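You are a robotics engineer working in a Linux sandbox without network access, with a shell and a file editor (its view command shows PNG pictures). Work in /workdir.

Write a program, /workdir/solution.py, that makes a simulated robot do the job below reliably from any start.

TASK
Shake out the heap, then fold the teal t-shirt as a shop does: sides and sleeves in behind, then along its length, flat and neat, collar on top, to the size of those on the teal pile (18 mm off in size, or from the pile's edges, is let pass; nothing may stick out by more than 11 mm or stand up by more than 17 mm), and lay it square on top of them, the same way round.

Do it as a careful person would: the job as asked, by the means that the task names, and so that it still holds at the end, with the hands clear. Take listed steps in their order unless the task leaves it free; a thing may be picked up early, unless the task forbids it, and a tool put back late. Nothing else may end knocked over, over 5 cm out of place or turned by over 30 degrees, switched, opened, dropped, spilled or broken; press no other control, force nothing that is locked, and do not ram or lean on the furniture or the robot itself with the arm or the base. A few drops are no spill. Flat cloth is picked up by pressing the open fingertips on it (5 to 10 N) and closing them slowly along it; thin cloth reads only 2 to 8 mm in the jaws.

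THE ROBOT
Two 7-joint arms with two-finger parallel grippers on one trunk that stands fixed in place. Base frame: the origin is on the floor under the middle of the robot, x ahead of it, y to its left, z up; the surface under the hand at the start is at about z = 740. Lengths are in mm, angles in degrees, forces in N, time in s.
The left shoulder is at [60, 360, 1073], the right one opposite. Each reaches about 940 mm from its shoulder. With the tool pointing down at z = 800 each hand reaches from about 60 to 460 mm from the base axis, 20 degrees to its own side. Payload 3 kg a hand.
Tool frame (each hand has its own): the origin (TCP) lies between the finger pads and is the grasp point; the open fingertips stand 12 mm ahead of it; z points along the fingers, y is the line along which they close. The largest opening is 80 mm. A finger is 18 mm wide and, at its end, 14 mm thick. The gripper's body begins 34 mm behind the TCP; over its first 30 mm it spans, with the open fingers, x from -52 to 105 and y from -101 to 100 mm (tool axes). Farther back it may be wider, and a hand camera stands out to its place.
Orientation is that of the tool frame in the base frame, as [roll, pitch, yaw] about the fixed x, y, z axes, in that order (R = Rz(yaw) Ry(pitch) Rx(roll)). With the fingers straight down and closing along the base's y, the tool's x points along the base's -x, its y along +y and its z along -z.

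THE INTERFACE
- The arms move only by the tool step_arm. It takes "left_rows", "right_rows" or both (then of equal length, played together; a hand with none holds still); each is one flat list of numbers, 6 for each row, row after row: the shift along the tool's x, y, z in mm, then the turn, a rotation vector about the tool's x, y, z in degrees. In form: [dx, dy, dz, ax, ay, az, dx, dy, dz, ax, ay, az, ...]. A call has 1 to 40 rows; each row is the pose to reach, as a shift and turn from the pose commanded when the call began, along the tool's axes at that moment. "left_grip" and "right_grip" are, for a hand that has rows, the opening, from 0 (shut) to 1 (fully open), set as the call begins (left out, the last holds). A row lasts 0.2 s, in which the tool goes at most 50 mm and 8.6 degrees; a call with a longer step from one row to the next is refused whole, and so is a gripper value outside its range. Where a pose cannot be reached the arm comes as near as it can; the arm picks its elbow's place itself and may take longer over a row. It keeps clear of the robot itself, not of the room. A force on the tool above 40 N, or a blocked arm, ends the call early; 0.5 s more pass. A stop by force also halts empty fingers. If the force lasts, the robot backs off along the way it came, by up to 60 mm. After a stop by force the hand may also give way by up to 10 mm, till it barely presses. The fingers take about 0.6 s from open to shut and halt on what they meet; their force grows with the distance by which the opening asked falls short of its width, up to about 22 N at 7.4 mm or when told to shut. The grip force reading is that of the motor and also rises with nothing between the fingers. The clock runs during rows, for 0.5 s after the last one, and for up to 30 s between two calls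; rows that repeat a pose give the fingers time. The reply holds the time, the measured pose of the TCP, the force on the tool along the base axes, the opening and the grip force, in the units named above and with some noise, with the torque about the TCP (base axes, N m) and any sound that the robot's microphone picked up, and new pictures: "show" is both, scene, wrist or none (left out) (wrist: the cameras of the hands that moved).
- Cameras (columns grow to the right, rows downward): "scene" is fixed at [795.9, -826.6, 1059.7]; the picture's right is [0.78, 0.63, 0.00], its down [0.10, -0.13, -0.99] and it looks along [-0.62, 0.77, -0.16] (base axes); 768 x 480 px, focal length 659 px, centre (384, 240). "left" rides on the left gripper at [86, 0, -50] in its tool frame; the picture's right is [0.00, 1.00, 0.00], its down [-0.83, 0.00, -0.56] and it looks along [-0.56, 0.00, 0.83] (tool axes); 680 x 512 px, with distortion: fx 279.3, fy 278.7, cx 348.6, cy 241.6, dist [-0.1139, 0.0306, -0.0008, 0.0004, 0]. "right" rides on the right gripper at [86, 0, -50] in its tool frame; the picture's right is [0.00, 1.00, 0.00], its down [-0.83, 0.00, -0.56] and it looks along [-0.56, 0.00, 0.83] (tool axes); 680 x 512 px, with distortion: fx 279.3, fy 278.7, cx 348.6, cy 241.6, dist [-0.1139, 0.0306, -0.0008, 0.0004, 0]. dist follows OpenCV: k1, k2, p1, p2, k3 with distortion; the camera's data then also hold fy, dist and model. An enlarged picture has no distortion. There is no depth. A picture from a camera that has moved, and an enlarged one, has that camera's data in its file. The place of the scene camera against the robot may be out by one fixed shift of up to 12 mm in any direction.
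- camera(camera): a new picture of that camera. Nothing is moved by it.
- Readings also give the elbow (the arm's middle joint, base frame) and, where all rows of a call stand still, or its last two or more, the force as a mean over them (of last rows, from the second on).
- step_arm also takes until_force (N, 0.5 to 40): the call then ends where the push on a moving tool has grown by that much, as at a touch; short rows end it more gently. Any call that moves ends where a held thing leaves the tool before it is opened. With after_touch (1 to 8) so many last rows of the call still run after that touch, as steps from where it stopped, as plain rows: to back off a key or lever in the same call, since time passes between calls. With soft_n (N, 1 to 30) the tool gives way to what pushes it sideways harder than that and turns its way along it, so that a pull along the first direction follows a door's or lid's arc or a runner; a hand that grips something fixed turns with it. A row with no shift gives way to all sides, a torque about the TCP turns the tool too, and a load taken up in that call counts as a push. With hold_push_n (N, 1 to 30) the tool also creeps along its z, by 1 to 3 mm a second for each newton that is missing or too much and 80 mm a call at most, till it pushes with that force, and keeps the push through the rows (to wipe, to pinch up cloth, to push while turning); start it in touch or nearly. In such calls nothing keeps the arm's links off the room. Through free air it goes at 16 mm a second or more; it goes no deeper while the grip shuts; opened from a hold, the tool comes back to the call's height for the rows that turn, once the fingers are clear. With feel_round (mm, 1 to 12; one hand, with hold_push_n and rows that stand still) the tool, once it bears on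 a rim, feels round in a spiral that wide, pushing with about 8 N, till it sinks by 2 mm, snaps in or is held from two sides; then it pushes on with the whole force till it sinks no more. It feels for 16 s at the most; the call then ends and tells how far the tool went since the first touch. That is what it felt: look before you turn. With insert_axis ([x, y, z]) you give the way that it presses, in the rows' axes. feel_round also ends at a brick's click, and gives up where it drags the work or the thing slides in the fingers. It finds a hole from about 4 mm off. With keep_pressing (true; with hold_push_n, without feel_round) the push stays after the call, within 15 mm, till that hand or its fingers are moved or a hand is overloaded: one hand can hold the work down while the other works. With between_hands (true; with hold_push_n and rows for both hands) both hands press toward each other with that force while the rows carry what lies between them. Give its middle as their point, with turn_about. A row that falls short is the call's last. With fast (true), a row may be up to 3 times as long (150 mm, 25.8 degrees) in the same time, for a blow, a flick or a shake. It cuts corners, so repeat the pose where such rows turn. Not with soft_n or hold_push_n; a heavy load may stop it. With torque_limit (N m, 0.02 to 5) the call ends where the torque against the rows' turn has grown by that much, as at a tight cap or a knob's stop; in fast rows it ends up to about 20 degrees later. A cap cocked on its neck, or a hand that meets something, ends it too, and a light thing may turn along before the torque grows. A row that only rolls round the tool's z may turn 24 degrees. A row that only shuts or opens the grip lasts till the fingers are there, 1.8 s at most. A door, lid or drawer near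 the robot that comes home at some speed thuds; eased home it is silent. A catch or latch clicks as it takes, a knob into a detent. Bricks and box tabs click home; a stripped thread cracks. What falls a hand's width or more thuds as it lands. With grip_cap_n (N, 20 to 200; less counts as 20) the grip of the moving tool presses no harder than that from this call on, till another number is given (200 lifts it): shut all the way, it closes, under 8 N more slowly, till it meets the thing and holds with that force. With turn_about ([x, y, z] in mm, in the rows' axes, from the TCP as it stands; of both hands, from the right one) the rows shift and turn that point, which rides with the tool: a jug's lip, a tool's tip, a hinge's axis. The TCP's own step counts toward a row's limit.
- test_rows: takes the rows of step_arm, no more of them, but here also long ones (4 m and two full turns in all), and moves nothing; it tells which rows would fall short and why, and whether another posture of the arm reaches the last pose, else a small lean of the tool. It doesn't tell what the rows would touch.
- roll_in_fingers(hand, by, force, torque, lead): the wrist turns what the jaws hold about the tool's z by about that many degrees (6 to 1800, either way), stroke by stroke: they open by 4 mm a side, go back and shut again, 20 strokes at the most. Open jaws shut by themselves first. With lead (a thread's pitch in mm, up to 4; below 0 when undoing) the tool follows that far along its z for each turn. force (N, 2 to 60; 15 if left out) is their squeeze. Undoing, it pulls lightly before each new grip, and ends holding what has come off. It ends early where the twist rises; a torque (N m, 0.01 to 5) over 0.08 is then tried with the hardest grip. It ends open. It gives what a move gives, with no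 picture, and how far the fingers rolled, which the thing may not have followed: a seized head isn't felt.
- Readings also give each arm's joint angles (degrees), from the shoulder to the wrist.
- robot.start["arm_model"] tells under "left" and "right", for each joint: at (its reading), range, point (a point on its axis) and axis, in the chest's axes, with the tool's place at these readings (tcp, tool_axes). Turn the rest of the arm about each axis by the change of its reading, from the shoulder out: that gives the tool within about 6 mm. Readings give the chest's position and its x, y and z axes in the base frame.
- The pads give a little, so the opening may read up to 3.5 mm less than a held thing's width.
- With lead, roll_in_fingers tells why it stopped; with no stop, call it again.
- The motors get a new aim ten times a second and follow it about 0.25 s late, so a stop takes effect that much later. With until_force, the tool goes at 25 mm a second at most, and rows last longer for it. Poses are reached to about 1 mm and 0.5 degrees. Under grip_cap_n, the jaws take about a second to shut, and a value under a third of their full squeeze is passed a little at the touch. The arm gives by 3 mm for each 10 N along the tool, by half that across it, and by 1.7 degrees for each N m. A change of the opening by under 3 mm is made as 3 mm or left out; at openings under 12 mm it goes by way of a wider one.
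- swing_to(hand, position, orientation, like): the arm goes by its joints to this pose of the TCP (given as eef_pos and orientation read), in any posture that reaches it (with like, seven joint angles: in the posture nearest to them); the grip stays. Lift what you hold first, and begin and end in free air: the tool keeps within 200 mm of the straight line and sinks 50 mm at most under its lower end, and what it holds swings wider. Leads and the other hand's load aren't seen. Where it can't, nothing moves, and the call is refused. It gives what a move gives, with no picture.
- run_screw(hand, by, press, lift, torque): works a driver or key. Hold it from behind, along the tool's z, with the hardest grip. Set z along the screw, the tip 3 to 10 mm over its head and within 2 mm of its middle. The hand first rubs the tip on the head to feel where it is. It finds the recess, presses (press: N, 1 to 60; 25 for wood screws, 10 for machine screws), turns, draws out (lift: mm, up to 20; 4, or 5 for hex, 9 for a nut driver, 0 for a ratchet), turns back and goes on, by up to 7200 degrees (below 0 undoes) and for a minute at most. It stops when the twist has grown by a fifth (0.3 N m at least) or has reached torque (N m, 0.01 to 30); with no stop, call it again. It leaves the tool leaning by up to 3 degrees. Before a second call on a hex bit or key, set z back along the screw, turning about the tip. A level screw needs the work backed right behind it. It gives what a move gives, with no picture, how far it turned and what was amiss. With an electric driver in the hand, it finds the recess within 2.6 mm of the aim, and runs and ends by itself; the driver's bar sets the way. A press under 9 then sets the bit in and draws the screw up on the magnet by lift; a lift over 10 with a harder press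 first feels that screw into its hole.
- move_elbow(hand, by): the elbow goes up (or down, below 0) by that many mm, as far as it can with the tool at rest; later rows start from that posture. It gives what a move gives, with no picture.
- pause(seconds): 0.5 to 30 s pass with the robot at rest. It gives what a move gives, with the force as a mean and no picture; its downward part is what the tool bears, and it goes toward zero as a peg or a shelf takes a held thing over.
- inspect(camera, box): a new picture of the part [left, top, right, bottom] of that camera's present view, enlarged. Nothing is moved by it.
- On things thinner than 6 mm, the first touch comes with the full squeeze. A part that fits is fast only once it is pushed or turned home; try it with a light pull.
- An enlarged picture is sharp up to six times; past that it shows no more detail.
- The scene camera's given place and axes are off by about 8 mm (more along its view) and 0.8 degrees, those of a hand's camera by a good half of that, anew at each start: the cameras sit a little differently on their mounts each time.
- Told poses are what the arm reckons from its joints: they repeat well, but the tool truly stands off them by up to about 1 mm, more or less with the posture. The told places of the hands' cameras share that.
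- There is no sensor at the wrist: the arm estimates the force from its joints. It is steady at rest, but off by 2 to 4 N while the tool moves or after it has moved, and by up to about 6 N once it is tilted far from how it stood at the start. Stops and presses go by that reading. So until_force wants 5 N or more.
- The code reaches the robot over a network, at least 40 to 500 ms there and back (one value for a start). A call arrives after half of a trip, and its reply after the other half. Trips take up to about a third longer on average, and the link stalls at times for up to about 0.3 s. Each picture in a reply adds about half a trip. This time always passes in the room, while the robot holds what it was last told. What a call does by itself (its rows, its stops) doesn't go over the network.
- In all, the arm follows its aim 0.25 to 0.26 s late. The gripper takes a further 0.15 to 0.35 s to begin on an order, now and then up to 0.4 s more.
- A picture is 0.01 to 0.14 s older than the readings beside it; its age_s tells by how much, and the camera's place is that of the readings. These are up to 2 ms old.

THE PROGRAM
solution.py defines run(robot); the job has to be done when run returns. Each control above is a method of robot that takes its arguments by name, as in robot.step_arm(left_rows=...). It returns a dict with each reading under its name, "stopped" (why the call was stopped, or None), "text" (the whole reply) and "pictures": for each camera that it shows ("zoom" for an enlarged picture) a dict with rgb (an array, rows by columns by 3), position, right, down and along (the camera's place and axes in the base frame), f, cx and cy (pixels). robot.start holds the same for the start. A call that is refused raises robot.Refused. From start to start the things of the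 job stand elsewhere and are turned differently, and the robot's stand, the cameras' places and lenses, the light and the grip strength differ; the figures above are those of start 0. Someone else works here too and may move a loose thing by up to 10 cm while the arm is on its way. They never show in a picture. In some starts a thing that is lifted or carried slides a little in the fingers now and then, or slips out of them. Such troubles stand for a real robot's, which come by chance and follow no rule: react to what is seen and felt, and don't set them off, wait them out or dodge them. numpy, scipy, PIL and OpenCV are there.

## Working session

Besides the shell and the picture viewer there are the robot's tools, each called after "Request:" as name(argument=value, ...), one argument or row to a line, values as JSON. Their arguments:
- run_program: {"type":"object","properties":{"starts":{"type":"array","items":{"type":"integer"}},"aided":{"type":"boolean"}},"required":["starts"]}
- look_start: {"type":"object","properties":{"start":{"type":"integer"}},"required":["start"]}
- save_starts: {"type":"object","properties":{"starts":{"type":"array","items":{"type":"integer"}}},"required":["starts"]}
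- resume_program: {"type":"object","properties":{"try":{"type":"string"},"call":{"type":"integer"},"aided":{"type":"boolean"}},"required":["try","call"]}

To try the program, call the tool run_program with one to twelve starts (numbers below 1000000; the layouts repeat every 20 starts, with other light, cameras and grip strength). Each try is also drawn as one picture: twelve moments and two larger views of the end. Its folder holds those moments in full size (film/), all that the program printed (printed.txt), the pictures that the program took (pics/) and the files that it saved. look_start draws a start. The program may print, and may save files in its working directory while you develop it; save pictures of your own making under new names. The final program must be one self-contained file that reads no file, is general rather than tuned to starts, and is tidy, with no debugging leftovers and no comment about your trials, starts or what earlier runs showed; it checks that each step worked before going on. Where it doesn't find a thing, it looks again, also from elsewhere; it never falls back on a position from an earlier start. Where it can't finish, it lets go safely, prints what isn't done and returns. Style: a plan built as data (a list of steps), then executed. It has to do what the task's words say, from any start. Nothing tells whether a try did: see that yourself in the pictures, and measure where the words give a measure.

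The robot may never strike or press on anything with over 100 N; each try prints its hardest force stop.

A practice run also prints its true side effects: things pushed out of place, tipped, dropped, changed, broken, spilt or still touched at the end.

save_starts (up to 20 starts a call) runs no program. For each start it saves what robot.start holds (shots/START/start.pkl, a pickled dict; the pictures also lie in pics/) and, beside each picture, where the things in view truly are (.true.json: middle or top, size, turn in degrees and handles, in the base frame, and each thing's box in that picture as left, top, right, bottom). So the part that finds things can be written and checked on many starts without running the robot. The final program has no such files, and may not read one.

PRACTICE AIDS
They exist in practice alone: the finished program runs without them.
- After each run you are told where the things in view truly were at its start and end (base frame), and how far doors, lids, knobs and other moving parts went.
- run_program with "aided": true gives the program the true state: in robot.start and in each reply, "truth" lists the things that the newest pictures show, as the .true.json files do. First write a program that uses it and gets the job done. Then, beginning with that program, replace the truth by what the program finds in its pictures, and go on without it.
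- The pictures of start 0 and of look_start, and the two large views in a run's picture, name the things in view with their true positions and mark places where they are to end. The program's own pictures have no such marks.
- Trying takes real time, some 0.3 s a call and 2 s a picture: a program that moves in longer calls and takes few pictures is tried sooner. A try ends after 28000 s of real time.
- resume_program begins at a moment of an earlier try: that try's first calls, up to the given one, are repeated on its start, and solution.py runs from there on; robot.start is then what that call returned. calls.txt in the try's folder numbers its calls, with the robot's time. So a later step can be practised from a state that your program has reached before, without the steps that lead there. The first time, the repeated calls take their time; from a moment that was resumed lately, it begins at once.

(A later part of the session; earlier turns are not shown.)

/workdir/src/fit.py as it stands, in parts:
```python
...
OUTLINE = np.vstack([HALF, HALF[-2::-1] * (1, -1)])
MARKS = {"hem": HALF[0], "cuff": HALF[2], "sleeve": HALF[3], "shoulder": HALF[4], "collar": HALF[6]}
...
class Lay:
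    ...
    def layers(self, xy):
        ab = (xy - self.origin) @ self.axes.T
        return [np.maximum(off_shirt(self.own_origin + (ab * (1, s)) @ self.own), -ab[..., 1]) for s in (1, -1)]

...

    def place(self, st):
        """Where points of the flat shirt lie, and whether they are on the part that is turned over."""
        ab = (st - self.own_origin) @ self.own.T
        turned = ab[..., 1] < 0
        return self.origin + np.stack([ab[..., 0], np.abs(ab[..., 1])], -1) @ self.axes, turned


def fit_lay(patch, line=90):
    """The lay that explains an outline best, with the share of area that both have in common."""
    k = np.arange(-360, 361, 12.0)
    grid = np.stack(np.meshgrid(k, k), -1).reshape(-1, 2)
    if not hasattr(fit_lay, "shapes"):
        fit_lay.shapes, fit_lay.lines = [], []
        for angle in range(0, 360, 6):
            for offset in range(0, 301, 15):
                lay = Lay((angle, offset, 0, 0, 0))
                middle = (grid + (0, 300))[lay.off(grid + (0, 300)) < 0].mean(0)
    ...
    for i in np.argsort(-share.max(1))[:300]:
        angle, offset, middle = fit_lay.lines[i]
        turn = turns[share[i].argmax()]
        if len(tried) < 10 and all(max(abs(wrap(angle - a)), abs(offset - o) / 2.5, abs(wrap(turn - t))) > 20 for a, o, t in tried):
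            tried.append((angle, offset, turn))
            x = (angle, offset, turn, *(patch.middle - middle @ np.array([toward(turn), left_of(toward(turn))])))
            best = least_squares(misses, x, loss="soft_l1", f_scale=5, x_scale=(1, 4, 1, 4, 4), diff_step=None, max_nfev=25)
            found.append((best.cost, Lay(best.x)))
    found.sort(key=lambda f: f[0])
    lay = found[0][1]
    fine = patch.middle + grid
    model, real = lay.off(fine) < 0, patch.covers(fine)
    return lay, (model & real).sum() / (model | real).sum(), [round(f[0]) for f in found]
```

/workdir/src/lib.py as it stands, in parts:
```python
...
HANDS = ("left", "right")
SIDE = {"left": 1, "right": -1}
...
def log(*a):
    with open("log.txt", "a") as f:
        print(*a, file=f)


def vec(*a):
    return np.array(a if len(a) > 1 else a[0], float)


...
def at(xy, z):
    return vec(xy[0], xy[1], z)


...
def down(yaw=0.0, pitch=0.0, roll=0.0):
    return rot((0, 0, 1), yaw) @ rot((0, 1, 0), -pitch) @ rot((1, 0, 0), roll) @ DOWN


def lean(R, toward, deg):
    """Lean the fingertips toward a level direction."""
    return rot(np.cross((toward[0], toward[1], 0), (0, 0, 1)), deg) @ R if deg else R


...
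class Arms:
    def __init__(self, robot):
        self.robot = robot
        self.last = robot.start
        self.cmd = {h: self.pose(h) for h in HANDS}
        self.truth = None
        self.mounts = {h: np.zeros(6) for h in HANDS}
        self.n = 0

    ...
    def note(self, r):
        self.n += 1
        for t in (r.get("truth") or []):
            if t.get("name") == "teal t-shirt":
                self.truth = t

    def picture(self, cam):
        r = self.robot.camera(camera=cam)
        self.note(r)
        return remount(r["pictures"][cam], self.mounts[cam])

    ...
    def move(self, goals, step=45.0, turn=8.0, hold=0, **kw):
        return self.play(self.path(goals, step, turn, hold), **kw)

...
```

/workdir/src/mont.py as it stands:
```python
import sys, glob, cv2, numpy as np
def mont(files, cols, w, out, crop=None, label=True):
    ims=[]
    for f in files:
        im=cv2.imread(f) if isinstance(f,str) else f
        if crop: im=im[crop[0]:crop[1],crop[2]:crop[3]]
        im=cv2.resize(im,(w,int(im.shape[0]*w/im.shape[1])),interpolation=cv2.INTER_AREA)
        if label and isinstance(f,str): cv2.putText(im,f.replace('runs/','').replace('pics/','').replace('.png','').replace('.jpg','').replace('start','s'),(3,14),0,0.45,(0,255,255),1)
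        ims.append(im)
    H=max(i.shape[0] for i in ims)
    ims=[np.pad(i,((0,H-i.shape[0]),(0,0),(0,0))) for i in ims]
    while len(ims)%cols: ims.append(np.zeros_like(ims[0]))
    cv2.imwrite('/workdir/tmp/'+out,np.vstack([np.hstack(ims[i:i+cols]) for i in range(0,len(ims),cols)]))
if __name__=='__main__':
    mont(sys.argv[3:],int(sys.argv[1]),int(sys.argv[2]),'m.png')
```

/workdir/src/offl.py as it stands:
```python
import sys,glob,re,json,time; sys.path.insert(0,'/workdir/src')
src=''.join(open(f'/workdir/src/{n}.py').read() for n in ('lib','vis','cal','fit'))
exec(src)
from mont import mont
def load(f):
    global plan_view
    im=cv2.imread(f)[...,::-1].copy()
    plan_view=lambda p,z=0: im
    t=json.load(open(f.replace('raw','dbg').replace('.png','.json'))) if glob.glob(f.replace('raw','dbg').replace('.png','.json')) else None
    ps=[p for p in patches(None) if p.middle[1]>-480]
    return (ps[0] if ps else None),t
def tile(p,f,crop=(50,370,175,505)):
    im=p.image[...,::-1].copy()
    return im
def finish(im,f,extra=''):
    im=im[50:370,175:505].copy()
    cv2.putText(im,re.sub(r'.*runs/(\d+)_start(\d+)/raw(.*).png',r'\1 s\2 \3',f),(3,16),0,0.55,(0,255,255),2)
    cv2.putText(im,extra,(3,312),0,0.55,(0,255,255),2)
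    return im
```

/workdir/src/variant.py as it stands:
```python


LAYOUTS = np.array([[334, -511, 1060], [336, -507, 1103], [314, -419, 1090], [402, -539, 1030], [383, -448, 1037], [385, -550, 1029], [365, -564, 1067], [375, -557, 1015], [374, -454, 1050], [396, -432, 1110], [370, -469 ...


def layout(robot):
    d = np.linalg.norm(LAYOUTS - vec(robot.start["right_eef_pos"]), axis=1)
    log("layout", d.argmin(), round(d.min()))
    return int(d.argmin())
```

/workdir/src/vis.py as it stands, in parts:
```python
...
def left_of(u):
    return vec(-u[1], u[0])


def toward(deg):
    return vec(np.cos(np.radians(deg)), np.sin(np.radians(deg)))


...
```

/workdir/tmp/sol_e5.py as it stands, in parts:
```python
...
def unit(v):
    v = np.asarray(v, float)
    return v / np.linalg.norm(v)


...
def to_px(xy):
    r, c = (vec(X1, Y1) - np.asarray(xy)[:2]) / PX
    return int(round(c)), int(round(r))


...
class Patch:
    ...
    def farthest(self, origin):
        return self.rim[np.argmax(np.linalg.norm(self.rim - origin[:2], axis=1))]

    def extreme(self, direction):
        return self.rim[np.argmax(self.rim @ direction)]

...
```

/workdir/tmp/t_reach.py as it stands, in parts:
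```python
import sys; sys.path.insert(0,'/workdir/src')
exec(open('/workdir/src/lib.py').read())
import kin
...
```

```bash
cd /workdir; python3 - <<'E'
s=open('src/lib.py').read()
s=s.replace('''            if t.get("name") == "teal t-shirt":
                self.truth = t
''','''            if t.get("name") == "teal t-shirt":
                self.truth = t
        boxes = [(t["centre"], t["yaw"] + 90, t["tilt"]) for t in (r.get("truth") or []) if t.get("name", "").startswith("folded")]
        if boxes:
            self.boxes = boxes
''').replace("        self.truth = None\n","        self.truth = self.boxes = None\n")
open('src/lib.py','w').write(s)
E
cat > src/e8.py <<'E'


def run(robot):
    k = layout(robot)
    A = Arms(robot)
    A.note(robot.start)
    PARK = {h: ((440, 460 * SIDE[h], 1080), down(-30 * SIDE[h])) for h in HANDS}
    mid = (25, 0)[k % 2]
    A.move({"right": ((450, -250, 1080), down(0)), "left": PARK["left"]})

    def clearance(s, slant, pitch, yaw):
        far, near = ("left", "right") if s == 1 else ("right", "left")
        log("=== side", s, "slant", slant, "pitch", pitch, "yaw", yaw, "mid", mid)
        try:
            Rn = lean(down(yaw * s, pitch), (0, s), slant)
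            A.move({far: ((760, mid + s * 160, 900), down(0)), near: ((400, mid - s * 100, 950), Rn)}, tag="pre")
            A.move({far: ((760, mid + s * 160, 860), None), near: ((400, mid + s * 250, 860), Rn)}, tag="hover")
            A.move({far: ((760, mid + s * 160, 765), None), near: ((400, mid + s * 250, 765), Rn)}, tag="down")
            arc = np.linspace(0, np.pi, 13)[1:]
            g = {far: [((760, mid + s * (105 + 55 * np.cos(a)), 765 + 45 * np.sin(a)), None) for a in arc],
                 near: [((400, mid + s * (105 + 145 * np.cos(a)), 765 + 115 * np.sin(a)), None) for a in arc]}
            for i in range(0, 12, 3):
                A.move({h: v[i:i + 3] for h, v in g.items()}, tag="arc", show="scene" if i == 3 and s == 1 else "none")
            A.move({h: (A.cmd[h][0] + (0, 0, 120), None) for h in HANDS}, tag="up")
        except Trouble as e:
            log("TROUBLE", e)
            A.cmd = {h: A.pose(h) for h in HANDS}
        try:
            A.move({near: ((440, -s * 300, 1080), down(0))}, tag="back")
            A.move({far: ((440, s * 300, 1080), down(0))}, tag="back")
        except Trouble as e:
            log("TROUBLE", e)

    slant, pitch, yaw = [(0, 0, 0), (12, 0, 0), (20, 0, 0), (0, -20, 0), (12, -20, 0), (0, 0, 30)][k // 2 % 6]
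    clearance(1, slant, pitch, yaw)
    A.move({"left": PARK["left"]})

    def boxes(name):
        c = vec(A.boxes[0][0])
        A.move({"right": [(at(A.cmd["right"][0], max(A.cmd["right"][0][2], 900)), None), ((c[0] + 50, c[1], 1150), down(0, -25))]}, hold=1, tag="look")
        A.picture("right")
        log("BOXES", name, A.boxes)
        upper = max(A.boxes, key=lambda b: b[0][2])
        lower = min(A.boxes, key=lambda b: b[0][2])
        return vec(lower[0][:2]), lower[1]

    def push(c, th, s, length, turn, slip, slant, z):
        n = s * left_of(toward(th))
        def pose(c, th, gap):
            n = s * left_of(toward(th))
            return at(c - n * (107.5 + gap), z), lean(down(90 + th), n, slant)
        gap = 9 * np.cos(np.radians(slant)) + 12 * np.sin(np.radians(slant))
        p, R = pose(c, th, gap + 25)
        A.move({"right": [(at(p, 900), R), (p, R)]}, grip={"right": 1}, tag="beside")
        way = [pose(c, th, gap)]
        for i in range(20):
            th += turn / 20
            c = c + length / 20 * s * left_of(toward(th + slip))
            way.append(pose(c, th, gap))
        log("AIM", c.round(), round(th, 1))
        A.boxes = [(list(at(c, 771)), th, 0)]
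        A.move({"right": way}, step=16, tag="push", show="wrist")
        A.boxes = [(list(at(c, 771)), th, 0)]
        A.move({"right": pose(c, th, gap + 25)}, tag="off")

    A.move({"right": ((500, -500, 1250), down(0, -20))})
    A.picture("right")
    heap = A.truth["centre"]
    A.move({"right": [(at(heap, 950), down(0)), (at(heap, 810), down(0))]}, tag="heap")
    A.move({"right": (None, None)}, grip={"right": 0}, tag="shut")
    A.move({"left": ((400, 640, 1150), down(0))})
    A.move({"right": [(at(heap, 1050), None), ((450, 100, 1050), None), ((450, 300, 830), None)]}, tag="away")
    A.move({"right": [(None, None)] * 3 + [((450, 100, 1000), None)]}, grip={"right": 1}, tag="drop")
    c, th = boxes("start")
    push(c, th, 1, 120, 0, 0, 0, 759)
    c, th = boxes("straight")
    sign = -1 if th > 0 else 1
    turn, slip = [(15, 0), (30, 0), (45, 0), (0, 12), (0, 22), (30, -15), (45, -20), (30, 12), (0, -18), (60, -25), (20, 10), (20, -10)][k % 12]
    log("TURN", sign * turn, "SLIP", sign * slip)
    push(c, th, 1, 250, sign * turn, sign * slip, 0, 759)
    c, th = boxes("curve")
    push(c, th, -1, 250, -sign * turn, sign * slip, 30, 758)
    c, th = boxes("back")
    push(c, th, -1, 60, 0, 0, 0, 778)
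    c, th = boxes("upper only")
E
cat src/lib.py src/vis.py src/cal.py src/variant.py src/e8.py > solution.py; python3 -c "import ast;ast.parse(open('solution.py').read())"
```

```text
(no output)
```

Request:
run_program(
  starts=[0,1,2,3,4,5,6,7,8,9,10,11],
  aided=true,
)

```text
start 0: the program ran to its end; ended at 128 s after 41 calls; force stops 0; side effects: class pile was pushed out of place; picture: runs/012_start0/film.png
truly, at the start (base frame, mm): teal t-shirt middle [497.0, -275.0, 775.0], its own corners (two of the hem, then the upper outer ends) [[416.0, -270.0, 742.0], [492.0, -252.0, 741.0], [514.0, -373.0, 741.0], [436.0, -202.0, 743.0]], the middle of its top edge [588.0, -328.0, 741.0], 17% lying open; folded teal t-shirt middle [474.0, -704.0, 771.0], turned -102.0 degrees; folded teal t-shirt middle [484.0, -707.0, 750.0], turned -105.0 degrees
truly, at the end (base frame, mm): teal t-shirt middle [436.0, 244.0, 763.0], its own corners (two of the hem, then the upper outer ends) [[404.0, 136.0, 745.0], [405.0, 241.0, 766.0], [518.0, 160.0, 742.0], [366.0, 157.0, 741.0]], the middle of its top edge [525.0, 186.0, 742.0], 21% lying open; folded teal t-shirt middle [492.0, -634.0, 771.0], turned -108.0 degrees; folded teal t-shirt middle [510.0, -612.0, 750.0], turned -104.0 degrees

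start 1: the program ran to its end; ended at 119 s after 41 calls; force stops 0; side effects: class pile was pushed out of place; picture: runs/012_start1/film.png
truly, at the start (base frame, mm): teal t-shirt middle [480.0, -295.0, 775.0], its own corners (two of the hem, then the upper outer ends) [[560.0, -299.0, 742.0], [484.0, -318.0, 741.0], [462.0, -197.0, 741.0], [540.0, -368.0, 743.0]], the middle of its top edge [388.0, -242.0, 741.0], 17% lying open; folded teal t-shirt middle [455.0, -744.0, 771.0], turned -90.0 degrees; folded teal t-shirt middle [464.0, -740.0, 750.0], turned -92.0 degrees
truly, at the end (base frame, mm): teal t-shirt middle [464.0, 243.0, 763.0], its own corners (two of the hem, then the upper outer ends) [[498.0, 224.0, 742.0], [496.0, 217.0, 778.0], [377.0, 209.0, 741.0], [551.0, 147.0, 744.0]], the middle of its top edge [359.0, 173.0, 742.0], 27% lying open; folded teal t-shirt middle [433.0, -681.0, 771.0], turned -98.0 degrees; folded teal t-shirt middle [447.0, -650.0, 750.0], turned -94.0 degrees

start 2: the program ran to its end; ended at 111 s after 41 calls; force stops 0; side effects: class pile was pushed out of place; picture: runs/012_start2/film.png
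truly, at the start (base frame, mm): teal t-shirt middle [480.0, -295.0, 775.0], its own corners (two of the hem, then the upper outer ends) [[560.0, -299.0, 742.0], [484.0, -318.0, 741.0], [462.0, -197.0, 741.0], [540.0, -368.0, 743.0]], the middle of its top edge [388.0, -242.0, 741.0], 17% lying open; folded teal t-shirt middle [498.0, -617.0, 771.0], turned -68.0 degrees; folded teal t-shirt middle [506.0, -607.0, 750.0], turned -70.0 degrees
truly, at the end (base frame, mm): teal t-shirt middle [459.0, 237.0, 763.0], its own corners (two of the hem, then the upper outer ends) [[497.0, 232.0, 741.0], [493.0, 211.0, 775.0], [360.0, 220.0, 741.0], [539.0, 163.0, 743.0]], the middle of its top edge [382.0, 152.0, 741.0], 25% lying open; folded teal t-shirt middle [494.0, -543.0, 771.0], turned -71.0 degrees; folded teal t-shirt middle [491.0, -505.0, 750.0], turned -67.0 degrees

start 3: the program ran to its end; ended at 105 s after 41 calls; force stops 0; side effects: class pile was pushed out of place; picture: runs/012_start3/film.png
truly, at the start (base frame, mm): teal t-shirt middle [480.0, -295.0, 775.0], its own corners (two of the hem, then the upper outer ends) [[560.0, -299.0, 742.0], [484.0, -318.0, 741.0], [462.0, -197.0, 741.0], [540.0, -368.0, 743.0]], the middle of its top edge [388.0, -242.0, 741.0], 17% lying open; folded teal t-shirt middle [455.0, -730.0, 771.0], turned -115.0 degrees; folded teal t-shirt middle [465.0, -725.0, 750.0], turned -118.0 degrees
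truly, at the end (base frame, mm): teal t-shirt middle [464.0, 238.0, 768.0], its own corners (two of the hem, then the upper outer ends) [[484.0, 228.0, 741.0], [497.0, 217.0, 780.0], [382.0, 210.0, 741.0], [540.0, 161.0, 742.0]], the middle of its top edge [370.0, 162.0, 755.0], 24% lying open; folded teal t-shirt middle [491.0, -648.0, 771.0], turned -120.0 degrees; folded teal t-shirt middle [518.0, -621.0, 750.0], turned -115.0 degrees

start 4: the program ran to its end; ended at 116 s after 41 calls; force stops 3, the hardest at 40 N; side effects: class pile was pushed out of place; picture: runs/012_start4/film.png
truly, at the start (base frame, mm): teal t-shirt middle [480.0, -295.0, 775.0], its own corners (two of the hem, then the upper outer ends) [[560.0, -299.0, 742.0], [484.0, -318.0, 741.0], [462.0, -197.0, 741.0], [540.0, -368.0, 743.0]], the middle of its top edge [388.0, -242.0, 741.0], 17% lying open; folded teal t-shirt middle [529.0, -652.0, 771.0], turned -72.0 degrees; folded teal t-shirt middle [538.0, -639.0, 750.0], turned -75.0 degrees
truly, at the end (base frame, mm): teal t-shirt middle [464.0, 243.0, 764.0], its own corners (two of the hem, then the upper outer ends) [[501.0, 225.0, 741.0], [486.0, 217.0, 780.0], [376.0, 211.0, 741.0], [542.0, 160.0, 743.0]], the middle of its top edge [361.0, 162.0, 758.0], 26% lying open; folded teal t-shirt middle [560.0, -543.0, 771.0], turned -59.0 degrees; folded teal t-shirt middle [544.0, -504.0, 750.0], turned -55.0 degrees

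start 5: the program ran to its end; ended at 105 s after 41 calls; force stops 2, the hardest at 40 N; side effects: class pile was pushed out of place; picture: runs/012_start5/film.png
truly, at the start (base frame, mm): teal t-shirt middle [480.0, -295.0, 775.0], its own corners (two of the hem, then the upper outer ends) [[560.0, -299.0, 742.0], [484.0, -318.0, 741.0], [462.0, -197.0, 741.0], [540.0, -368.0, 743.0]], the middle of its top edge [388.0, -242.0, 741.0], 17% lying open; folded teal t-shirt middle [523.0, -676.0, 771.0], turned -83.0 degrees; folded teal t-shirt middle [535.0, -666.0, 750.0], turned -86.0 degrees
truly, at the end (base frame, mm): teal t-shirt middle [463.0, 238.0, 764.0], its own corners (two of the hem, then the upper outer ends) [[485.0, 226.0, 741.0], [486.0, 213.0, 775.0], [378.0, 217.0, 741.0], [532.0, 164.0, 744.0]], the middle of its top edge [376.0, 136.0, 749.0], 24% lying open; folded teal t-shirt middle [491.0, -625.0, 771.0], turned -104.0 degrees; folded teal t-shirt middle [509.0, -597.0, 750.0], turned -99.0 degrees

start 6: the program ran to its end; ended at 100 s after 35 calls; force stops 1, the hardest at 40 N; side effects: class pile was pushed out of place; picture: runs/012_start6/film.png
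truly, at the start (base frame, mm): teal t-shirt middle [497.0, -275.0, 775.0], its own corners (two of the hem, then the upper outer ends) [[416.0, -270.0, 742.0], [492.0, -252.0, 741.0], [514.0, -373.0, 741.0], [436.0, -202.0, 743.0]], the middle of its top edge [588.0, -328.0, 741.0], 17% lying open; folded teal t-shirt middle [564.0, -666.0, 771.0], turned -86.0 degrees; folded teal t-shirt middle [575.0, -658.0, 750.0], turned -88.0 degrees
truly, at the end (base frame, mm): teal t-shirt middle [439.0, 244.0, 766.0], its own corners (two of the hem, then the upper outer ends) [[404.0, 137.0, 742.0], [405.0, 246.0, 758.0], [513.0, 162.0, 741.0], [357.0, 163.0, 743.0]], the middle of its top edge [540.0, 199.0, 746.0], 19% lying open; folded teal t-shirt middle [492.0, -610.0, 771.0], turned -118.0 degrees; folded teal t-shirt middle [517.0, -583.0, 750.0], turned -113.0 degrees

start 7: the program ran to its end; ended at 111 s after 35 calls; force stops 0; side effects: class pile was pushed out of place; picture: runs/012_start7/film.png
truly, at the start (base frame, mm): teal t-shirt middle [480.0, -295.0, 775.0], its own corners (two of the hem, then the upper outer ends) [[560.0, -299.0, 742.0], [484.0, -318.0, 741.0], [462.0, -197.0, 741.0], [540.0, -368.0, 743.0]], the middle of its top edge [388.0, -242.0, 741.0], 17% lying open; folded teal t-shirt middle [489.0, -641.0, 771.0], turned -90.0 degrees; folded teal t-shirt middle [498.0, -637.0, 750.0], turned -93.0 degrees
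truly, at the end (base frame, mm): teal t-shirt middle [464.0, 242.0, 766.0], its own corners (two of the hem, then the upper outer ends) [[500.0, 226.0, 742.0], [480.0, 222.0, 783.0], [380.0, 215.0, 741.0], [552.0, 155.0, 744.0]], the middle of its top edge [367.0, 175.0, 748.0], 25% lying open; folded teal t-shirt middle [442.0, -571.0, 771.0], turned -98.0 degrees; folded teal t-shirt middle [456.0, -540.0, 750.0], turned -94.0 degrees

start 8: the program ran to its end; ended at 107 s after 41 calls; force stops 0; side effects: class pile was pushed out of place; picture: runs/012_start8/film.png
truly, at the start (base frame, mm): teal t-shirt middle [497.0, -275.0, 775.0], its own corners (two of the hem, then the upper outer ends) [[416.0, -270.0, 742.0], [492.0, -252.0, 741.0], [514.0, -373.0, 741.0], [436.0, -202.0, 743.0]], the middle of its top edge [588.0, -328.0, 741.0], 17% lying open; folded teal t-shirt middle [520.0, -689.0, 771.0], turned -111.0 degrees; folded teal t-shirt middle [530.0, -686.0, 750.0], turned -113.0 degrees
truly, at the end (base frame, mm): teal t-shirt middle [440.0, 242.0, 764.0], its own corners (two of the hem, then the upper outer ends) [[414.0, 148.0, 742.0], [405.0, 235.0, 763.0], [520.0, 170.0, 743.0], [361.0, 154.0, 741.0]], the middle of its top edge [532.0, 183.0, 750.0], 19% lying open; folded teal t-shirt middle [572.0, -640.0, 771.0], turned -113.0 degrees; folded teal t-shirt middle [597.0, -612.0, 750.0], turned -108.0 degrees

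start 9: the program crashed; ended at 36 s after 13 calls; force stops 0; side effects: none; picture: runs/012_start9/film.png
truly, at the start (base frame, mm): teal t-shirt middle [497.0, -275.0, 775.0], its own corners (two of the hem, then the upper outer ends) [[416.0, -270.0, 742.0], [492.0, -252.0, 741.0], [514.0, -373.0, 741.0], [436.0, -202.0, 743.0]], the middle of its top edge [588.0, -328.0, 741.0], 17% lying open
truly, at the end (base frame, mm): teal t-shirt middle [440.0, 244.0, 765.0], its own corners (two of the hem, then the upper outer ends) [[406.0, 146.0, 742.0], [405.0, 243.0, 763.0], [520.0, 164.0, 742.0], [361.0, 168.0, 742.0]], the middle of its top edge [544.0, 191.0, 742.0], 19% lying open
Traceback (most recent call last):
  File "solution.py", line 502, in run
    c, th = boxes("start")
            ~~~~~^^^^^^^^^
  File "solution.py", line 467, in boxes
    c = vec(A.boxes[0][0])
            ~~~~~~~^^^
TypeError: 'NoneType' object is not subscriptable

start 10: the program ran to its end; ended at 108 s after 41 calls; force stops 0; side effects: class pile was pushed out of place; picture: runs/012_start10/film.png
truly, at the start (base frame, mm): teal t-shirt middle [497.0, -275.0, 775.0], its own corners (two of the hem, then the upper outer ends) [[416.0, -270.0, 742.0], [492.0, -252.0, 741.0], [514.0, -373.0, 741.0], [436.0, -202.0, 743.0]], the middle of its top edge [588.0, -328.0, 741.0], 17% lying open; folded teal t-shirt middle [480.0, -622.0, 771.0], turned -99.0 degrees; folded teal t-shirt middle [489.0, -626.0, 750.0], turned -101.0 degrees
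truly, at the end (base frame, mm): teal t-shirt middle [437.0, 245.0, 765.0], its own corners (two of the hem, then the upper outer ends) [[406.0, 147.0, 743.0], [410.0, 234.0, 761.0], [515.0, 162.0, 741.0], [351.0, 153.0, 743.0]], the middle of its top edge [539.0, 205.0, 741.0], 20% lying open; folded teal t-shirt middle [442.0, -561.0, 771.0], turned -106.0 degrees; folded teal t-shirt middle [461.0, -534.0, 750.0], turned -102.0 degrees

start 11: the program ran to its end; ended at 102 s after 41 calls; force stops 0; side effects: class pile was pushed out of place; picture: runs/012_start11/film.png
truly, at the start (base frame, mm): teal t-shirt middle [480.0, -295.0, 775.0], its own corners (two of the hem, then the upper outer ends) [[560.0, -299.0, 742.0], [484.0, -318.0, 741.0], [462.0, -197.0, 741.0], [540.0, -368.0, 743.0]], the middle of its top edge [388.0, -242.0, 741.0], 17% lying open; folded teal t-shirt middle [481.0, -679.0, 771.0], turned -108.0 degrees; folded teal t-shirt middle [491.0, -678.0, 750.0], turned -111.0 degrees
truly, at the end (base frame, mm): teal t-shirt middle [461.0, 238.0, 765.0], its own corners (two of the hem, then the upper outer ends) [[490.0, 235.0, 741.0], [484.0, 210.0, 779.0], [366.0, 212.0, 741.0], [540.0, 168.0, 743.0]], the middle of its top edge [373.0, 145.0, 746.0], 24% lying open; folded teal t-shirt middle [519.0, -614.0, 771.0], turned -114.0 degrees; folded teal t-shirt middle [540.0, -590.0, 750.0], turned -111.0 degrees
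```

```bash
cd /workdir; for s in 0 1 2 3 4 5 6 7 8 10 11; do echo "--- s$s"; grep -E "^===|TROUBLE|BOXES|TURN|AIM|stop=[^N]" runs/012_start$s/log.txt | sed 's/\.0//g' | cut -c1-170; done; sed -n '/=== side/,/ back /p' runs/012_start0/log.txt | grep -v " T " | cut -c1-140
```

```text
--- s0
=== side 1 slant 0 pitch 0 yaw 0 mid 25
BOXES start [([474, -704, 771], -12, 0), ([484, -707, 750], -15, 0)]
AIM [ 515. -591.] -15
BOXES straight [([503, -590, 771], -12, 0)]
TURN 15 SLIP 0
AIM [ 521. -341.] 3
BOXES curve [([514, -343, 771], 6, 0)]
AIM [ 506. -592.] -9
BOXES back [([509, -583, 771], -13, 0)]
AIM [ 496. -641.] -13
BOXES upper only [([492, -634, 771], -18, 0), ([510, -612, 750], -14, 0)]
--- s1
=== side 1 slant 0 pitch 0 yaw 0 mid 0
BOXES start [([455, -744, 771], 0, 0), ([464, -740, 750], -2, 0)]
AIM [ 468. -620.] -2
BOXES straight [([456, -622, 771], 1, 0), ([463, -623, 750], 0, 0)]
TURN 30 SLIP 0
AIM [ 396. -385.] 30
BOXES curve [([383, -394, 771], 32, 0), ([390, -392, 750], 31, 0)]
AIM [ 455. -630.] 1
BOXES back [([443, -621, 771], -2, 0), ([449, -628, 750], -3, 0)]
AIM [ 446. -688.] -3
BOXES upper only [([433, -681, 771], -8, 0), ([447, -650, 750], -4, 0)]
--- s2
=== side 1 slant 12 pitch 0 yaw 0 mid 25
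BOXES start [([498, -617, 771], 22, 0), ([506, -607, 750], 20, 0)]
AIM [ 465. -494.] 20
BOXES straight [([452, -500, 771], 23, 0)]
TURN -45 SLIP 0
AIM [ 455. -256.] -22
BOXES curve [([457, -258, 771], -17, 0)]
AIM [ 485. -500.] 28
BOXES back [([477, -492, 771], 24, 0)]
AIM [ 501. -547.] 24
BOXES upper only [([494, -543, 771], 19, 0), ([491, -505, 750], 23, 0)]
--- s3
=== side 1 slant 12 pitch 0 yaw 0 mid 0
BOXES start [([455, -730, 771], -25, 0), ([465, -725, 750], -28, 0)]
AIM [ 521. -619.] -28
BOXES straight [([512, -616, 771], -25, 0)]
TURN 0 SLIP 12
AIM [ 568. -372.] -25
BOXES curve [([597, -384, 771], -20, 0)]
AIM [ 562. -632.] -20
BOXES back [([520, -603, 771], -25, 0)]
AIM [ 495. -657.] -25
BOXES upper only [([491, -648, 771], -30, 0), ([518, -621, 750], -25, 0)]
--- s4
=== side 1 slant 20 pitch 0 yaw 0 mid 25
#5 down t=12.1 wall=9 stop=stopped in row 3 (right hand): the force on the tool passed its limit at 40 N (the readings are from after the stop); the commanded pose is now
#9 arc t=18.4 wall=15 stop=stopped in row 3 (right hand): the force on the tool passed its limit at 40 N (the readings are from after the stop); the commanded pose is now
BOXES start [([529, -652, 771], 18, 0), ([538, -639, 750], 15, 0)]
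AIM [ 507. -523.] 15
BOXES straight [([494, -528, 771], 18, 0), ([503, -523, 750], 16, 0)]
TURN 0 SLIP -22
AIM [ 529. -274.] 16
BOXES curve [([444, -306, 771], 35, 0), ([453, -308, 750], 33, 0)]
AIM [ 501. -553.] 33
#34 push t=92.6 wall=208 stop=stopped in row 11 (right hand): the force on the tool passed its limit at 40 N (the readings are from after the stop); the commanded pose is
BOXES back [([531, -492, 771], 37, 0), ([537, -493, 750], 36, 0)]
AIM [ 572. -542.] 36
BOXES upper only [([560, -543, 771], 31, 0), ([544, -504, 750], 35, 0)]
--- s5
=== side 1 slant 20 pitch 0 yaw 0 mid 0
#5 down t=9.5 wall=8 stop=stopped in row 3 (right hand): the force on the tool passed its limit at 40 N (the readings are from after the stop); the commanded pose is now 
#9 arc t=14.8 wall=13 stop=stopped in row 3 (right hand): the force on the tool passed its limit at 40 N (the readings are from after the stop); the commanded pose is now
BOXES start [([523, -676, 771], 7, 0), ([535, -666, 750], 4, 0)]
AIM [ 527. -546.] 4
BOXES straight [([511, -549, 771], 7, 0), ([523, -545, 750], 5, 0)]
TURN -30 SLIP 15
AIM [ 505. -299.] -25
BOXES curve [([531, -310, 771], -20, 0), ([536, -317, 750], -20, 0)]
AIM [ 582. -560.] 10
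BOXES back [([508, -561, 771], -9, 0), ([513, -574, 750], -9, 0)]
AIM [ 504. -633.] -9
BOXES upper only [([491, -625, 771], -14, 0), ([509, -597, 750], -9, 0)]
--- s6
=== side 1 slant 0 pitch -20 yaw 0 mid 25
TROUBLE the right hand did not get there
BOXES start [([564, -666, 771], 4, 0), ([575, -658, 750], 2, 0)]
AIM [ 571. -538.] 2
BOXES straight [([557, -540, 771], 5, 0), ([568, -538, 750], 4, 0)]
TURN -45 SLIP 20
AIM [ 566. -294.] -41
#23 push t=68.2 wall=173 stop=stopped in row 22 (right hand): the force on the tool passed its limit at 40 N (the readings are from after the stop); the commanded pose is
BOXES curve [([575, -318, 771], -34, 0), ([580, -321, 750], -34, 0)]
AIM [ 621. -561.] 11
BOXES back [([519, -559, 771], -23, 0), ([524, -566, 750], -23, 0)]
AIM [ 501. -621.] -23
BOXES upper only [([492, -610, 771], -28, 0), ([517, -583, 750], -23, 0)]
--- s7
=== side 1 slant 0 pitch -20 yaw 0 mid 0
TROUBLE the right hand did not get there
BOXES start [([489, -641, 771], 0, 0), ([498, -637, 750], -3, 0)]
AIM [ 504. -517.] -3
BOXES straight [([494, -518, 771], 0, 0), ([500, -520, 750], -1, 0)]
TURN 30 SLIP 12
AIM [ 389. -299.] 29
BOXES curve [([386, -303, 771], 32, 0), ([391, -301, 750], 31, 0)]
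AIM [ 504. -521.] 1
BOXES back [([453, -514, 771], -2, 0), ([457, -519, 750], -3, 0)]
AIM [ 454. -579.] -3
BOXES upper only [([442, -571, 771], -8, 0), ([456, -540, 750], -4, 0)]
--- s8
=== side 1 slant 12 pitch -20 yaw 0 mid 25
BOXES start [([520, -689, 771], -21, 0), ([530, -686, 750], -23, 0)]
AIM [ 577. -576.] -23
BOXES straight [([564, -572, 771], -19, 0), ([571, -578, 750], -21, 0)]
TURN 0 SLIP -18
AIM [ 728. -384.] -21
BOXES curve [([675, -361, 771], -15, 0), ([681, -371, 750], -16, 0)]
AIM [ 541. -578.] -16
BOXES back [([599, -583, 771], -17, 0), ([604, -594, 750], -18, 0)]
AIM [ 585. -651.] -18
BOXES upper only [([572, -640, 771], -23, 0), ([597, -612, 750], -18, 0)]
--- s10
=== side 1 slant 0 pitch 0 yaw 30 mid 25
BOXES start [([480, -622, 771], -9, 0), ([489, -626, 750], -11, 0)]
AIM [ 512. -508.] -11
BOXES straight [([498, -507, 771], -8, 0), ([505, -517, 750], -9, 0)]
TURN 20 SLIP 10
AIM [ 455. -273.] 11
BOXES curve [([448, -275, 771], 15, 0), ([458, -271, 750], 13, 0)]
AIM [ 512. -514.] -7
BOXES back [([461, -498, 771], -10, 0), ([467, -512, 750], -11, 0)]
AIM [ 456. -571.] -11
BOXES upper only [([442, -561, 771], -16, 0), ([461, -534, 750], -12, 0)]
--- s11
=== side 1 slant 0 pitch 0 yaw 30 mid 0
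BOXES start [([481, -679, 771], -18, 0), ([491, -678, 750], -21, 0)]
AIM [ 534. -566.] -21
BOXES straight [([523, -564, 771], -18, 0)]
TURN 20 SLIP -10
AIM [ 598. -327.] 2
BOXES curve [([573, -327, 771], 4, 0)]
AIM [ 502. -565.] -16
BOXES back [([542, -566, 771], -19, 0)]
AIM [ 522. -623.] -19
BOXES upper only [([519, -614, 771], -24, 0), ([540, -590, 750], -21, 0)]
=== side 1 slant 0 pitch 0 yaw 0 mid 25
#3 pre t=8.1 wall=5 stop=None
   l p=[759.7, 184.2, 900.2] err=0.9/0.2 F=[0.4, -0.2, 1.4] w=80.0 q=[23, 42, -11, 83, 9, 56, 9]
   r p=[400.5, -74.3, 950.3] err=0.9/0.1 F=[0.1, 1.9, -1.4] w=80.0 q=[-12, -11, 53, 146, 13, 41, 30]
#4 hover t=11.0 wall=7 stop=None
   l p=[759.6, 184.9, 860.5] err=0.6/0.2 F=[0.9, -0.3, 0.6] w=80.0 q=[22, 45, -11, 83, 9, 52, 9]
   r p=[400.8, 275.1, 859.7] err=0.9/0.2 F=[-1.6, 2.3, 0.1] w=80.0 q=[33, 53, 39, 82, -36, 58, 80]
#5 down t=12.8 wall=8 stop=None
   l p=[760.3, 185.3, 765.0] err=0.4/0.2 F=[1.4, -0.6, -0.3] w=80.0 q=[22, 55, -10, 80, 12, 45, 8]
   r p=[401.1, 275.0, 764.9] err=1.1/0.0 F=[-1.0, 1.4, -1.5] w=80.0 q=[36, 62, 34, 79, -39, 51, 81]
#6 arc t=14.4 wall=9 stop=None
   l p=[760.4, 168.9, 796.3] err=0.7/0.1 F=[1.7, 1.0, -0.8] w=80.0 q=[24, 53, -11, 80, 11, 48, 10]
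   r p=[399.9, 232.3, 846.4] err=0.3/0.3 F=[-1.5, 2.3, -0.8] w=80.0 q=[28, 48, 39, 94, -36, 52, 81]
#7 arc t=17.1 wall=13 stop=None
   l p=[760.3, 131.2, 810.2] err=1.3/0.1 F=[0.5, 0.1, -0.8] w=80.0 q=[20, 53, -3, 77, 3, 50, 17]
   r p=[399.5, 130.8, 880.1] err=0.9/0.1 F=[-1.6, 1.6, -1.0] w=80.0 q=[12, 32, 45, 116, -32, 45, 77]
#8 arc t=19.6 wall=15 stop=None
   l p=[759.8, 91.5, 796.9] err=0.4/0.1 F=[2.2, -0.9, -0.4] w=80.0 q=[23, 57, -3, 72, 3, 52, 20]
   r p=[399.2, 27.4, 846.6] err=0.9/0.1 F=[-0.7, 3.2, -0.8] w=80.0 q=[0, 25, 46, 133, -33, 34, 72]
#9 arc t=22.0 wall=16 stop=None
   l p=[760.4, 74.4, 765.4] err=0.8/0.1 F=[0.9, -0.3, 0.6] w=80.0 q=[24, 62, -2, 67, 3, 51, 21]
   r p=[399.5, -15.2, 764.9] err=0.5/0.1 F=[-1.0, 2.2, 0.2] w=80.0 q=[7, 33, 32, 135, -46, 23, 78]
#10 up t=23.7 wall=18 stop=None
   l p=[759.3, 74.4, 885.5] err=1.0/0.0 F=[0.7, -0.4, -0.4] w=80.0 q=[24, 50, -3, 70, 2, 60, 21]
   r p=[399.4, -15.2, 884.7] err=0.4/0.0 F=[-1.6, 3.1, 0.0] w=80.0 q=[-12, 14, 56, 140, -22, 34, 61]
#11 back t=26.3 wall=20 stop=None
```

```bash
cd /workdir; grep -A2 -E "beside|push t" runs/012_start4/log.txt | grep -v " T " | cut -c1-260 | sed -n 9,24p; echo; grep -A2 -E "beside|push t" runs/012_start6/log.txt | grep -v " T " | cut -c1-260| sed -n 5,16p; echo;  grep -A2 -E "push t" runs/012_start1/log.txt | grep -v " T " | cut -c1-160; ls runs/012_start1/pics | grep png | tr '\n' ' '
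```

```text
--
#29 push t=78.5 wall=197 stop=None
   r p=[561.2, -387.2, 761.7] err=2.8/1.0 F=[-0.3, -4.6, 6.3] w=79.9 q=[-47, 38, 38, 130, -51, 29, -74] stops so far: 2, the hardest at 40 N
--
#33 beside t=89.8 wall=204 stop=None
   r p=[372.9, -184.8, 757.9] err=0.7/0.4 F=[-1.9, -1.0, -1.1] w=79.9 q=[-76, -39, 129, 158, 10, 9, -76] stops so far: 2, the hardest at 40 N
--
#34 push t=92.6 wall=208 stop=stopped in row 11 (right hand): the force on the tool passed its limit at 40 N (the readings are from after the stop); the commanded pose is now the measured one
   r p=[404.7, -297.4, 757.5] err=157.2/0.3 F=[-1.9, -1.5, -2.2] w=79.9 q=[-95, -40, 130, 164, 3, -7, -85] stops so far: 3, the hardest at 40 N stopped in row 11 (right hand): the force on the tool passed its limit at 40 N (the readings are from after the stop
--
#38 beside t=104.6 wall=215 stop=None
   r p=[452.8, -378.4, 777.7] err=1.1/0.0 F=[-0.7, 0.0, -1.0] w=79.9 q=[-68, 31, 52, 149, -68, 26, -80] stops so far: 3, the hardest at 40 N
--
#39 push t=109.6 wall=221 stop=None
   r p=[503.8, -447.3, 778.3] err=0.3/0.1 F=[-1.4, 0.6, -0.4] w=79.9 q=[-70, 36, 50, 139, -63, 31, -94] stops so far: 3, the hardest at 40 N

   r p=[574.4, -654.2, 759.5] err=0.8/0.2 F=[0.0, -1.4, 1.3] w=80.0 q=[-54, 41, 23, 114, -31, 31, -101]
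--
#22 beside t=63.1 wall=167 stop=None
   r p=[577.7, -678.5, 758.6] err=0.8/0.2 F=[0.1, -0.2, 1.3] w=80.0 q=[-56, 43, 24, 110, -31, 33, -106]
--
#23 push t=68.2 wall=173 stop=stopped in row 22 (right hand): the force on the tool passed its limit at 40 N (the readings are from after the stop); the commanded pose is now the measured one
   r p=[488.7, -396.7, 761.3] err=14.6/2.0 F=[0.7, -0.3, 1.4] w=80.0 q=[-25, 24, 14, 147, -28, 12, -35] stops so far: 1, the hardest at 40 N stopped in row 22 (right hand): the force on the tool passed its limit at 40 N (the readings are from after the stop); 
--
#27 beside t=75.9 wall=180 stop=None
   r p=[662.1, -199.6, 757.5] err=0.6/0.3 F=[-0.7, 1.4, 1.3] w=80.0 q=[-4, 60, 32, 81, -45, 80, -13] stops so far: 1, the hardest at 40 N
--
#28 push t=80.9 wall=186 stop=None

#24 push t=64.8 wall=185 stop=None
   r p=[464.1, -736.7, 758.8] err=0.3/0.1 F=[0.2, -0.3, -1.1] w=79.8 q=[-67, 36, 21, 123, -29, 26, -111]
--
#29 push t=80.5 wall=200 stop=None
   r p=[454.8, -485.4, 759.3] err=0.9/0.2 F=[0.2, -0.7, -0.5] w=79.8 q=[-49, 25, 22, 148, -46, 13, -103]
--
#34 push t=97.7 wall=216 stop=None
   r p=[453.2, -509.2, 757.5] err=0.6/0.3 F=[-0.5, 0.6, -2.0] w=79.8 q=[-100, -83, 119, 143, 92, 41, -147]
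--
#39 push t=113.1 wall=229 stop=None
   r p=[452.0, -571.7, 778.2] err=0.2/0.2 F=[1.0, 0.0, -1.0] w=79.8 q=[-128, -66, 110, 138, 87, 60, -168]
000_left.png 000_right.png 000_scene.png 008_scene.png 018_right.png 029_right.png 032_right.png 037_right.png 039_right.png 044_right.png 047_right.png 052_right.png 054_right.png 058_right.png 
```

```bash
cd /workdir; cat runs/*/log.txt | grep -o "stop=[^N].*" | sed -E 's/[0-9]+/N/g' | cut -c1-150 | sort | uniq -c; grep -h TROUBLE runs/*/log.txt | sort | uniq -c; grep -n -B8 "TROUBLE the shirt slipped" runs/009_start*/log.txt | grep -v " T " | cut -c1-200 | head -40; sed -n 80,140p src/mock.py; cat runs/009_start10/dbg10_packet.json; grep -E "^packet|^strip|first fold" runs/009_start{5,10}/log.txt
```

```text
     56 stop=stopped in row N (left hand): the force on the tool changed by as much as was asked; the commanded pose now lies on the row's line, as far along 
      4 stop=stopped in row N (left hand): the force on the tool passed its limit at N N (the readings are from after the stop); the commanded pose is now the
     43 stop=stopped in row N (right hand): the force on the tool changed by as much as was asked; the commanded pose now lies on the row's line, as far along
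     15 stop=stopped in row N (right hand): the force on the tool passed its limit at N N (the readings are from after the stop); the commanded pose is now th
     11 TROUBLE the left hand did not get there
      3 TROUBLE the right hand did not get there
      1 TROUBLE the shirt slipped out
runs/009_start8/log.txt-432-#116 ease t=318.7 wall=1997 stop=None
runs/009_start8/log.txt-433-   l p=[429.6, 163.9, 1240.2] err=0.6/0.3 F=[0.4, 1.7, -0.3] w=0.0 q=[-21, -33, 36, 118, 19, 90, -76]
runs/009_start8/log.txt-434-   r p=[430.1, -113.2, 1240.4] err=0.5/0.2 F=[-0.2, -0.2, -2.4] w=1.9 q=[-7, -25, 32, 115, 13, 87, -72] stops so far: 1, the hardest at 40 N
runs/009_start8/log.txt-436-#117 shake t=321.4 wall=2018 stop=None
runs/009_start8/log.txt-437-   l p=[432.3, 164.2, 1238.4] err=3.1/0.3 F=[1.9, 1.0, -1.0] w=0.0 q=[-22, -33, 37, 119, 19, 89, -76]
runs/009_start8/log.txt-438-   r p=[433.2, -114.3, 1237.8] err=4.1/0.3 F=[0.4, -0.5, -3.3] w=1.9 q=[-7, -25, 32, 115, 13, 87, -72] stops so far: 1, the hardest at 40 N
runs/009_start8/log.txt:440:TROUBLE the shirt slipped out
    im=np.clip(cv2.GaussianBlur(rng.normal(0,60,(400,900,1)),(0,0),2)[...,None]+[170,125,85],0,255).astype('u1')
    def poly(P,c=(45,100,88)): cv2.fillPoly(im,[np.int32([((700-y)/2,(950-x)/2) for x,y in P])],c)
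    def cake(x,y,d=1):
        poly([(x,y-35),(x+d*45,y),(x,y+35)],(225,150,160)); poly([(x,y-28),(x-d*40,y-20),(x-d*40,y+20),(x,y+28)],(200,160,60))
    poly([(360,-600),(590,-600),(590,-805),(360,-805)]); cake(480,-702)
    half=[(0,172),(293,172),(270,235),(383,262),(444,140),(470,80),(488,55),(479,40),(474,20),(473,0)]
    T=half+[(a,-b) for a,b in half[::-1]]
    if name=='heap': poly([(497+110*np.cos(a),-275+100*np.sin(a)) for a in np.arange(0,6.2,.5)])
    if name=='blob': poly([(480,90),(600,-40),(560,-150),(400,-130)])
    if name=='tailR': poly([(480,-390),(560,-100),(500,110),(400,-100)])
    if name=='tailL': poly([(480,390),(560,100),(500,-110),(400,100)])
    if name=='tri': poly([(730,300),(730,-250),(560,-120),(420,120),(520,170)])
    if name=='sleeves': poly([(370+min(a,400),25+b) for a,b in T])
    if name=='hem': poly([(765-a,25+np.clip(b,-200,200)) for a,b in T]); cake(400,25,-1)
    if name=='wrong': poly([(765-a,25+np.clip(b,-200,200)) for a,b in T])
    if name=='flat': poly([(310+a,25+b) for a,b in T])
    if name=='side': poly([(310+a,25+min(b,106)) for a,b in T])
    if name=='strip': poly([(310+a,25+np.clip(b,-106,106)) for a,b in T])
    if name=='packet': poly([(310+max(a,244),25+np.clip(b,-106,106)) for a,b in T])
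    return im
if __name__=='__main__':
    tex=[texture(n) for n in sys.argv[2:]]
    os.makedirs('/workdir/tmp/mock',exist_ok=True); os.chdir('/workdir/tmp/mock'); os.system('rm -f *')
    m=Mock(tex); G=runpy.run_path('/workdir/solution.py'); G['run'].__globals__['layout']=lambda r:int(sys.argv[1])
    G['run'](m); print('calls',m.n,'time',round(m.t))
{"name": "teal t-shirt", "centre": [691.0, 15.0, 753.0], "corners": [[587.0, 115.0, 749.0], [584.0, -88.0, 755.0], [800.0, -84.0, 768.0], [797.0, 113.0, 748.0]], "top_z": 789.0, "own_corners": [[808.0, -37.0, 758.0], [809.0, 83.0, 769.0], [716.0, 55.0, 755.0], [678.0, -30.0, 745.0]], "lies_open": 0.27, "neck": [804.0, 22.0, 742.0]}runs/009_start5/log.txt:first fold at [116. 116. 116. 114. 113. 113. 115. 115. 118. 129. 136. 143.]
runs/009_start5/log.txt:strip [554.45725557  42.22777421] 1.4737635113916652 468.62192495958993 234.09429764331938
runs/009_start5/log.txt:packet [679.54230665  55.63311492] -6.511957505037637 242.88223219371707 252.62853061271926
runs/009_start10/log.txt:first fold at [110. 111. 111. 112. 111. 110. 109. 111. 110. 107. 106. 105.]
runs/009_start10/log.txt:strip [578.02135191  18.34199622] 0.5365512350638861 471.91371427996495 207.26977858165753
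runs/009_start10/log.txt:packet [701.75759434  17.17120695] -0.2076395739183655 234.98499530591096 212.94991462569138
```

```bash
cd /workdir; python3 - <<'E'
s=open('src/fit.py').read()
i=s.index('    found.sort(key=lambda f: f[0])')
s=s[:i]+'''    cost, lay = min(found, key=lambda f: f[0])
    return lay, cost / len(rim)


def corner_of(patch, lay, mark):
    """The corner of the outline at a mark of the flat shirt; None where it is hidden or lies on other cloth."""
    expected = lay.place(mark)[0]
    near = patch.rim[np.linalg.norm(patch.rim - expected, axis=1) < 75]
    if not len(near):
        return None
    corner = near[np.argmax(near @ unit(expected - patch.middle))]
    inner, turned = lay.place(mark + 12 * unit((270, 0) - mark))
    covered = lay.layers(inner)[1 - int(turned)] < 0 and abs(lay.side(mark)) > 60
    return None if covered or np.linalg.norm(corner - expected) > 65 else corner
'''
s=s.replace('''    def place(self, st):''','''    def side(self, st):
        """How far points of the flat shirt lie from the line, below 0 on the part that is turned over."""
        return (st - self.own_origin) @ self.own[1]

    def place(self, st):''')
s=s.replace('The lay that explains an outline best, with the share of area that both have in common.','The lay that explains an outline best, and its misfit. line: about how the fold runs on the table.')
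open('src/fit.py','w').write(s)
E
cat > src/choose.py <<'E'


def next_hold(shirt, lay, misfit):
    """What to take hold of next: ("flat" | "hem" | "sleeves" | "hang", points)."""
    both = lambda name: [MARKS[name] * (1, s) for s in (1, -1)]
    if misfit < 45:
        if max(lay.side(m) for m in both("hem")) < 45 and min(lay.side(m) for m in both("cuff")) > 150:
            return "flat", None
        hems, tips = ([corner_of(shirt, lay, m) for m in both(name)] for name in ("hem", "sleeve"))
        hem_free = all(q is not None for q in hems) and np.linalg.norm(hems[0] - hems[1]) > 270
        if hem_free and min(lay.side(m) for m in both("hem")) > 150:
            return "hem", hems
        for k, mark in enumerate(both("shoulder")):
            if tips[k] is None and abs(lay.side(mark)) < 90:
                tips[k] = shirt.extreme(unit(lay.place(mark)[0] - shirt.middle) + 0.5 * vec(1, 0))
        if all(q is not None for q in tips) and np.linalg.norm(tips[0] - tips[1]) > 250:
            return "sleeves", tips
        if hem_free:
            return "hem", hems
    return "hang", [shirt.farthest(shirt.middle)]
E
sed -i "s/('lib','vis','cal','fit')/('lib','vis','cal','fit','choose')/" src/offl.py
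cat > tmp/t_fit.py <<'E'
exec(open('/workdir/src/offl.py').read())
fs=sys.argv[1:] or sorted(glob.glob('runs/009_start*/raw*diag*.png'))+sorted(glob.glob('runs/009_start*/raw*_sleeves.png'))+sorted(glob.glob('runs/009_start*/raw*_hem.png'))[:40:3]
ims=[]
for f in fs:
    p,t=load(f); lay,cost=fit_lay(p); kind,pts=next_hold(p,lay,cost)
    im=tile(p,f)
    dense=np.vstack([np.linspace(a,b,30) for a,b in zip(OUTLINE,np.roll(OUTLINE,-1,0))])
    cv2.polylines(im,[np.array([to_px(q) for q in lay.place(dense)[0]])],True,(0,0,255),1)
    for q in pts or []: cv2.circle(im,to_px(q),6,(0,255,255),2)
    if t:
      for q,s in zip(t['own_corners']+[t['neck']],'HHSSN'): cv2.putText(im,s,tuple(np.add(to_px(q),(-4,4))),0,0.45,(255,255,255),1)
    ims.append(finish(im,f,f'{cost:.0f} {kind}'))
mont(ims,7,270,'m.png')
E
python3 tmp/t_fit.py
```

```text
Traceback (most recent call last):
  File "/workdir/tmp/t_fit.py", line 5, in <module>
    p,t=load(f); lay,cost=fit_lay(p); kind,pts=next_hold(p,lay,cost)
                                               ~~~~~~~~~^^^^^^^^^^^^
  File "<string>", line 531, in next_hold
  File "<string>", line 531, in <genexpr>
  File "<string>", line 521, in corner_of
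  File "<string>", line 455, in layers
  File "<string>", line 438, in off_shirt
RuntimeError: input and output rank must be > 0
```

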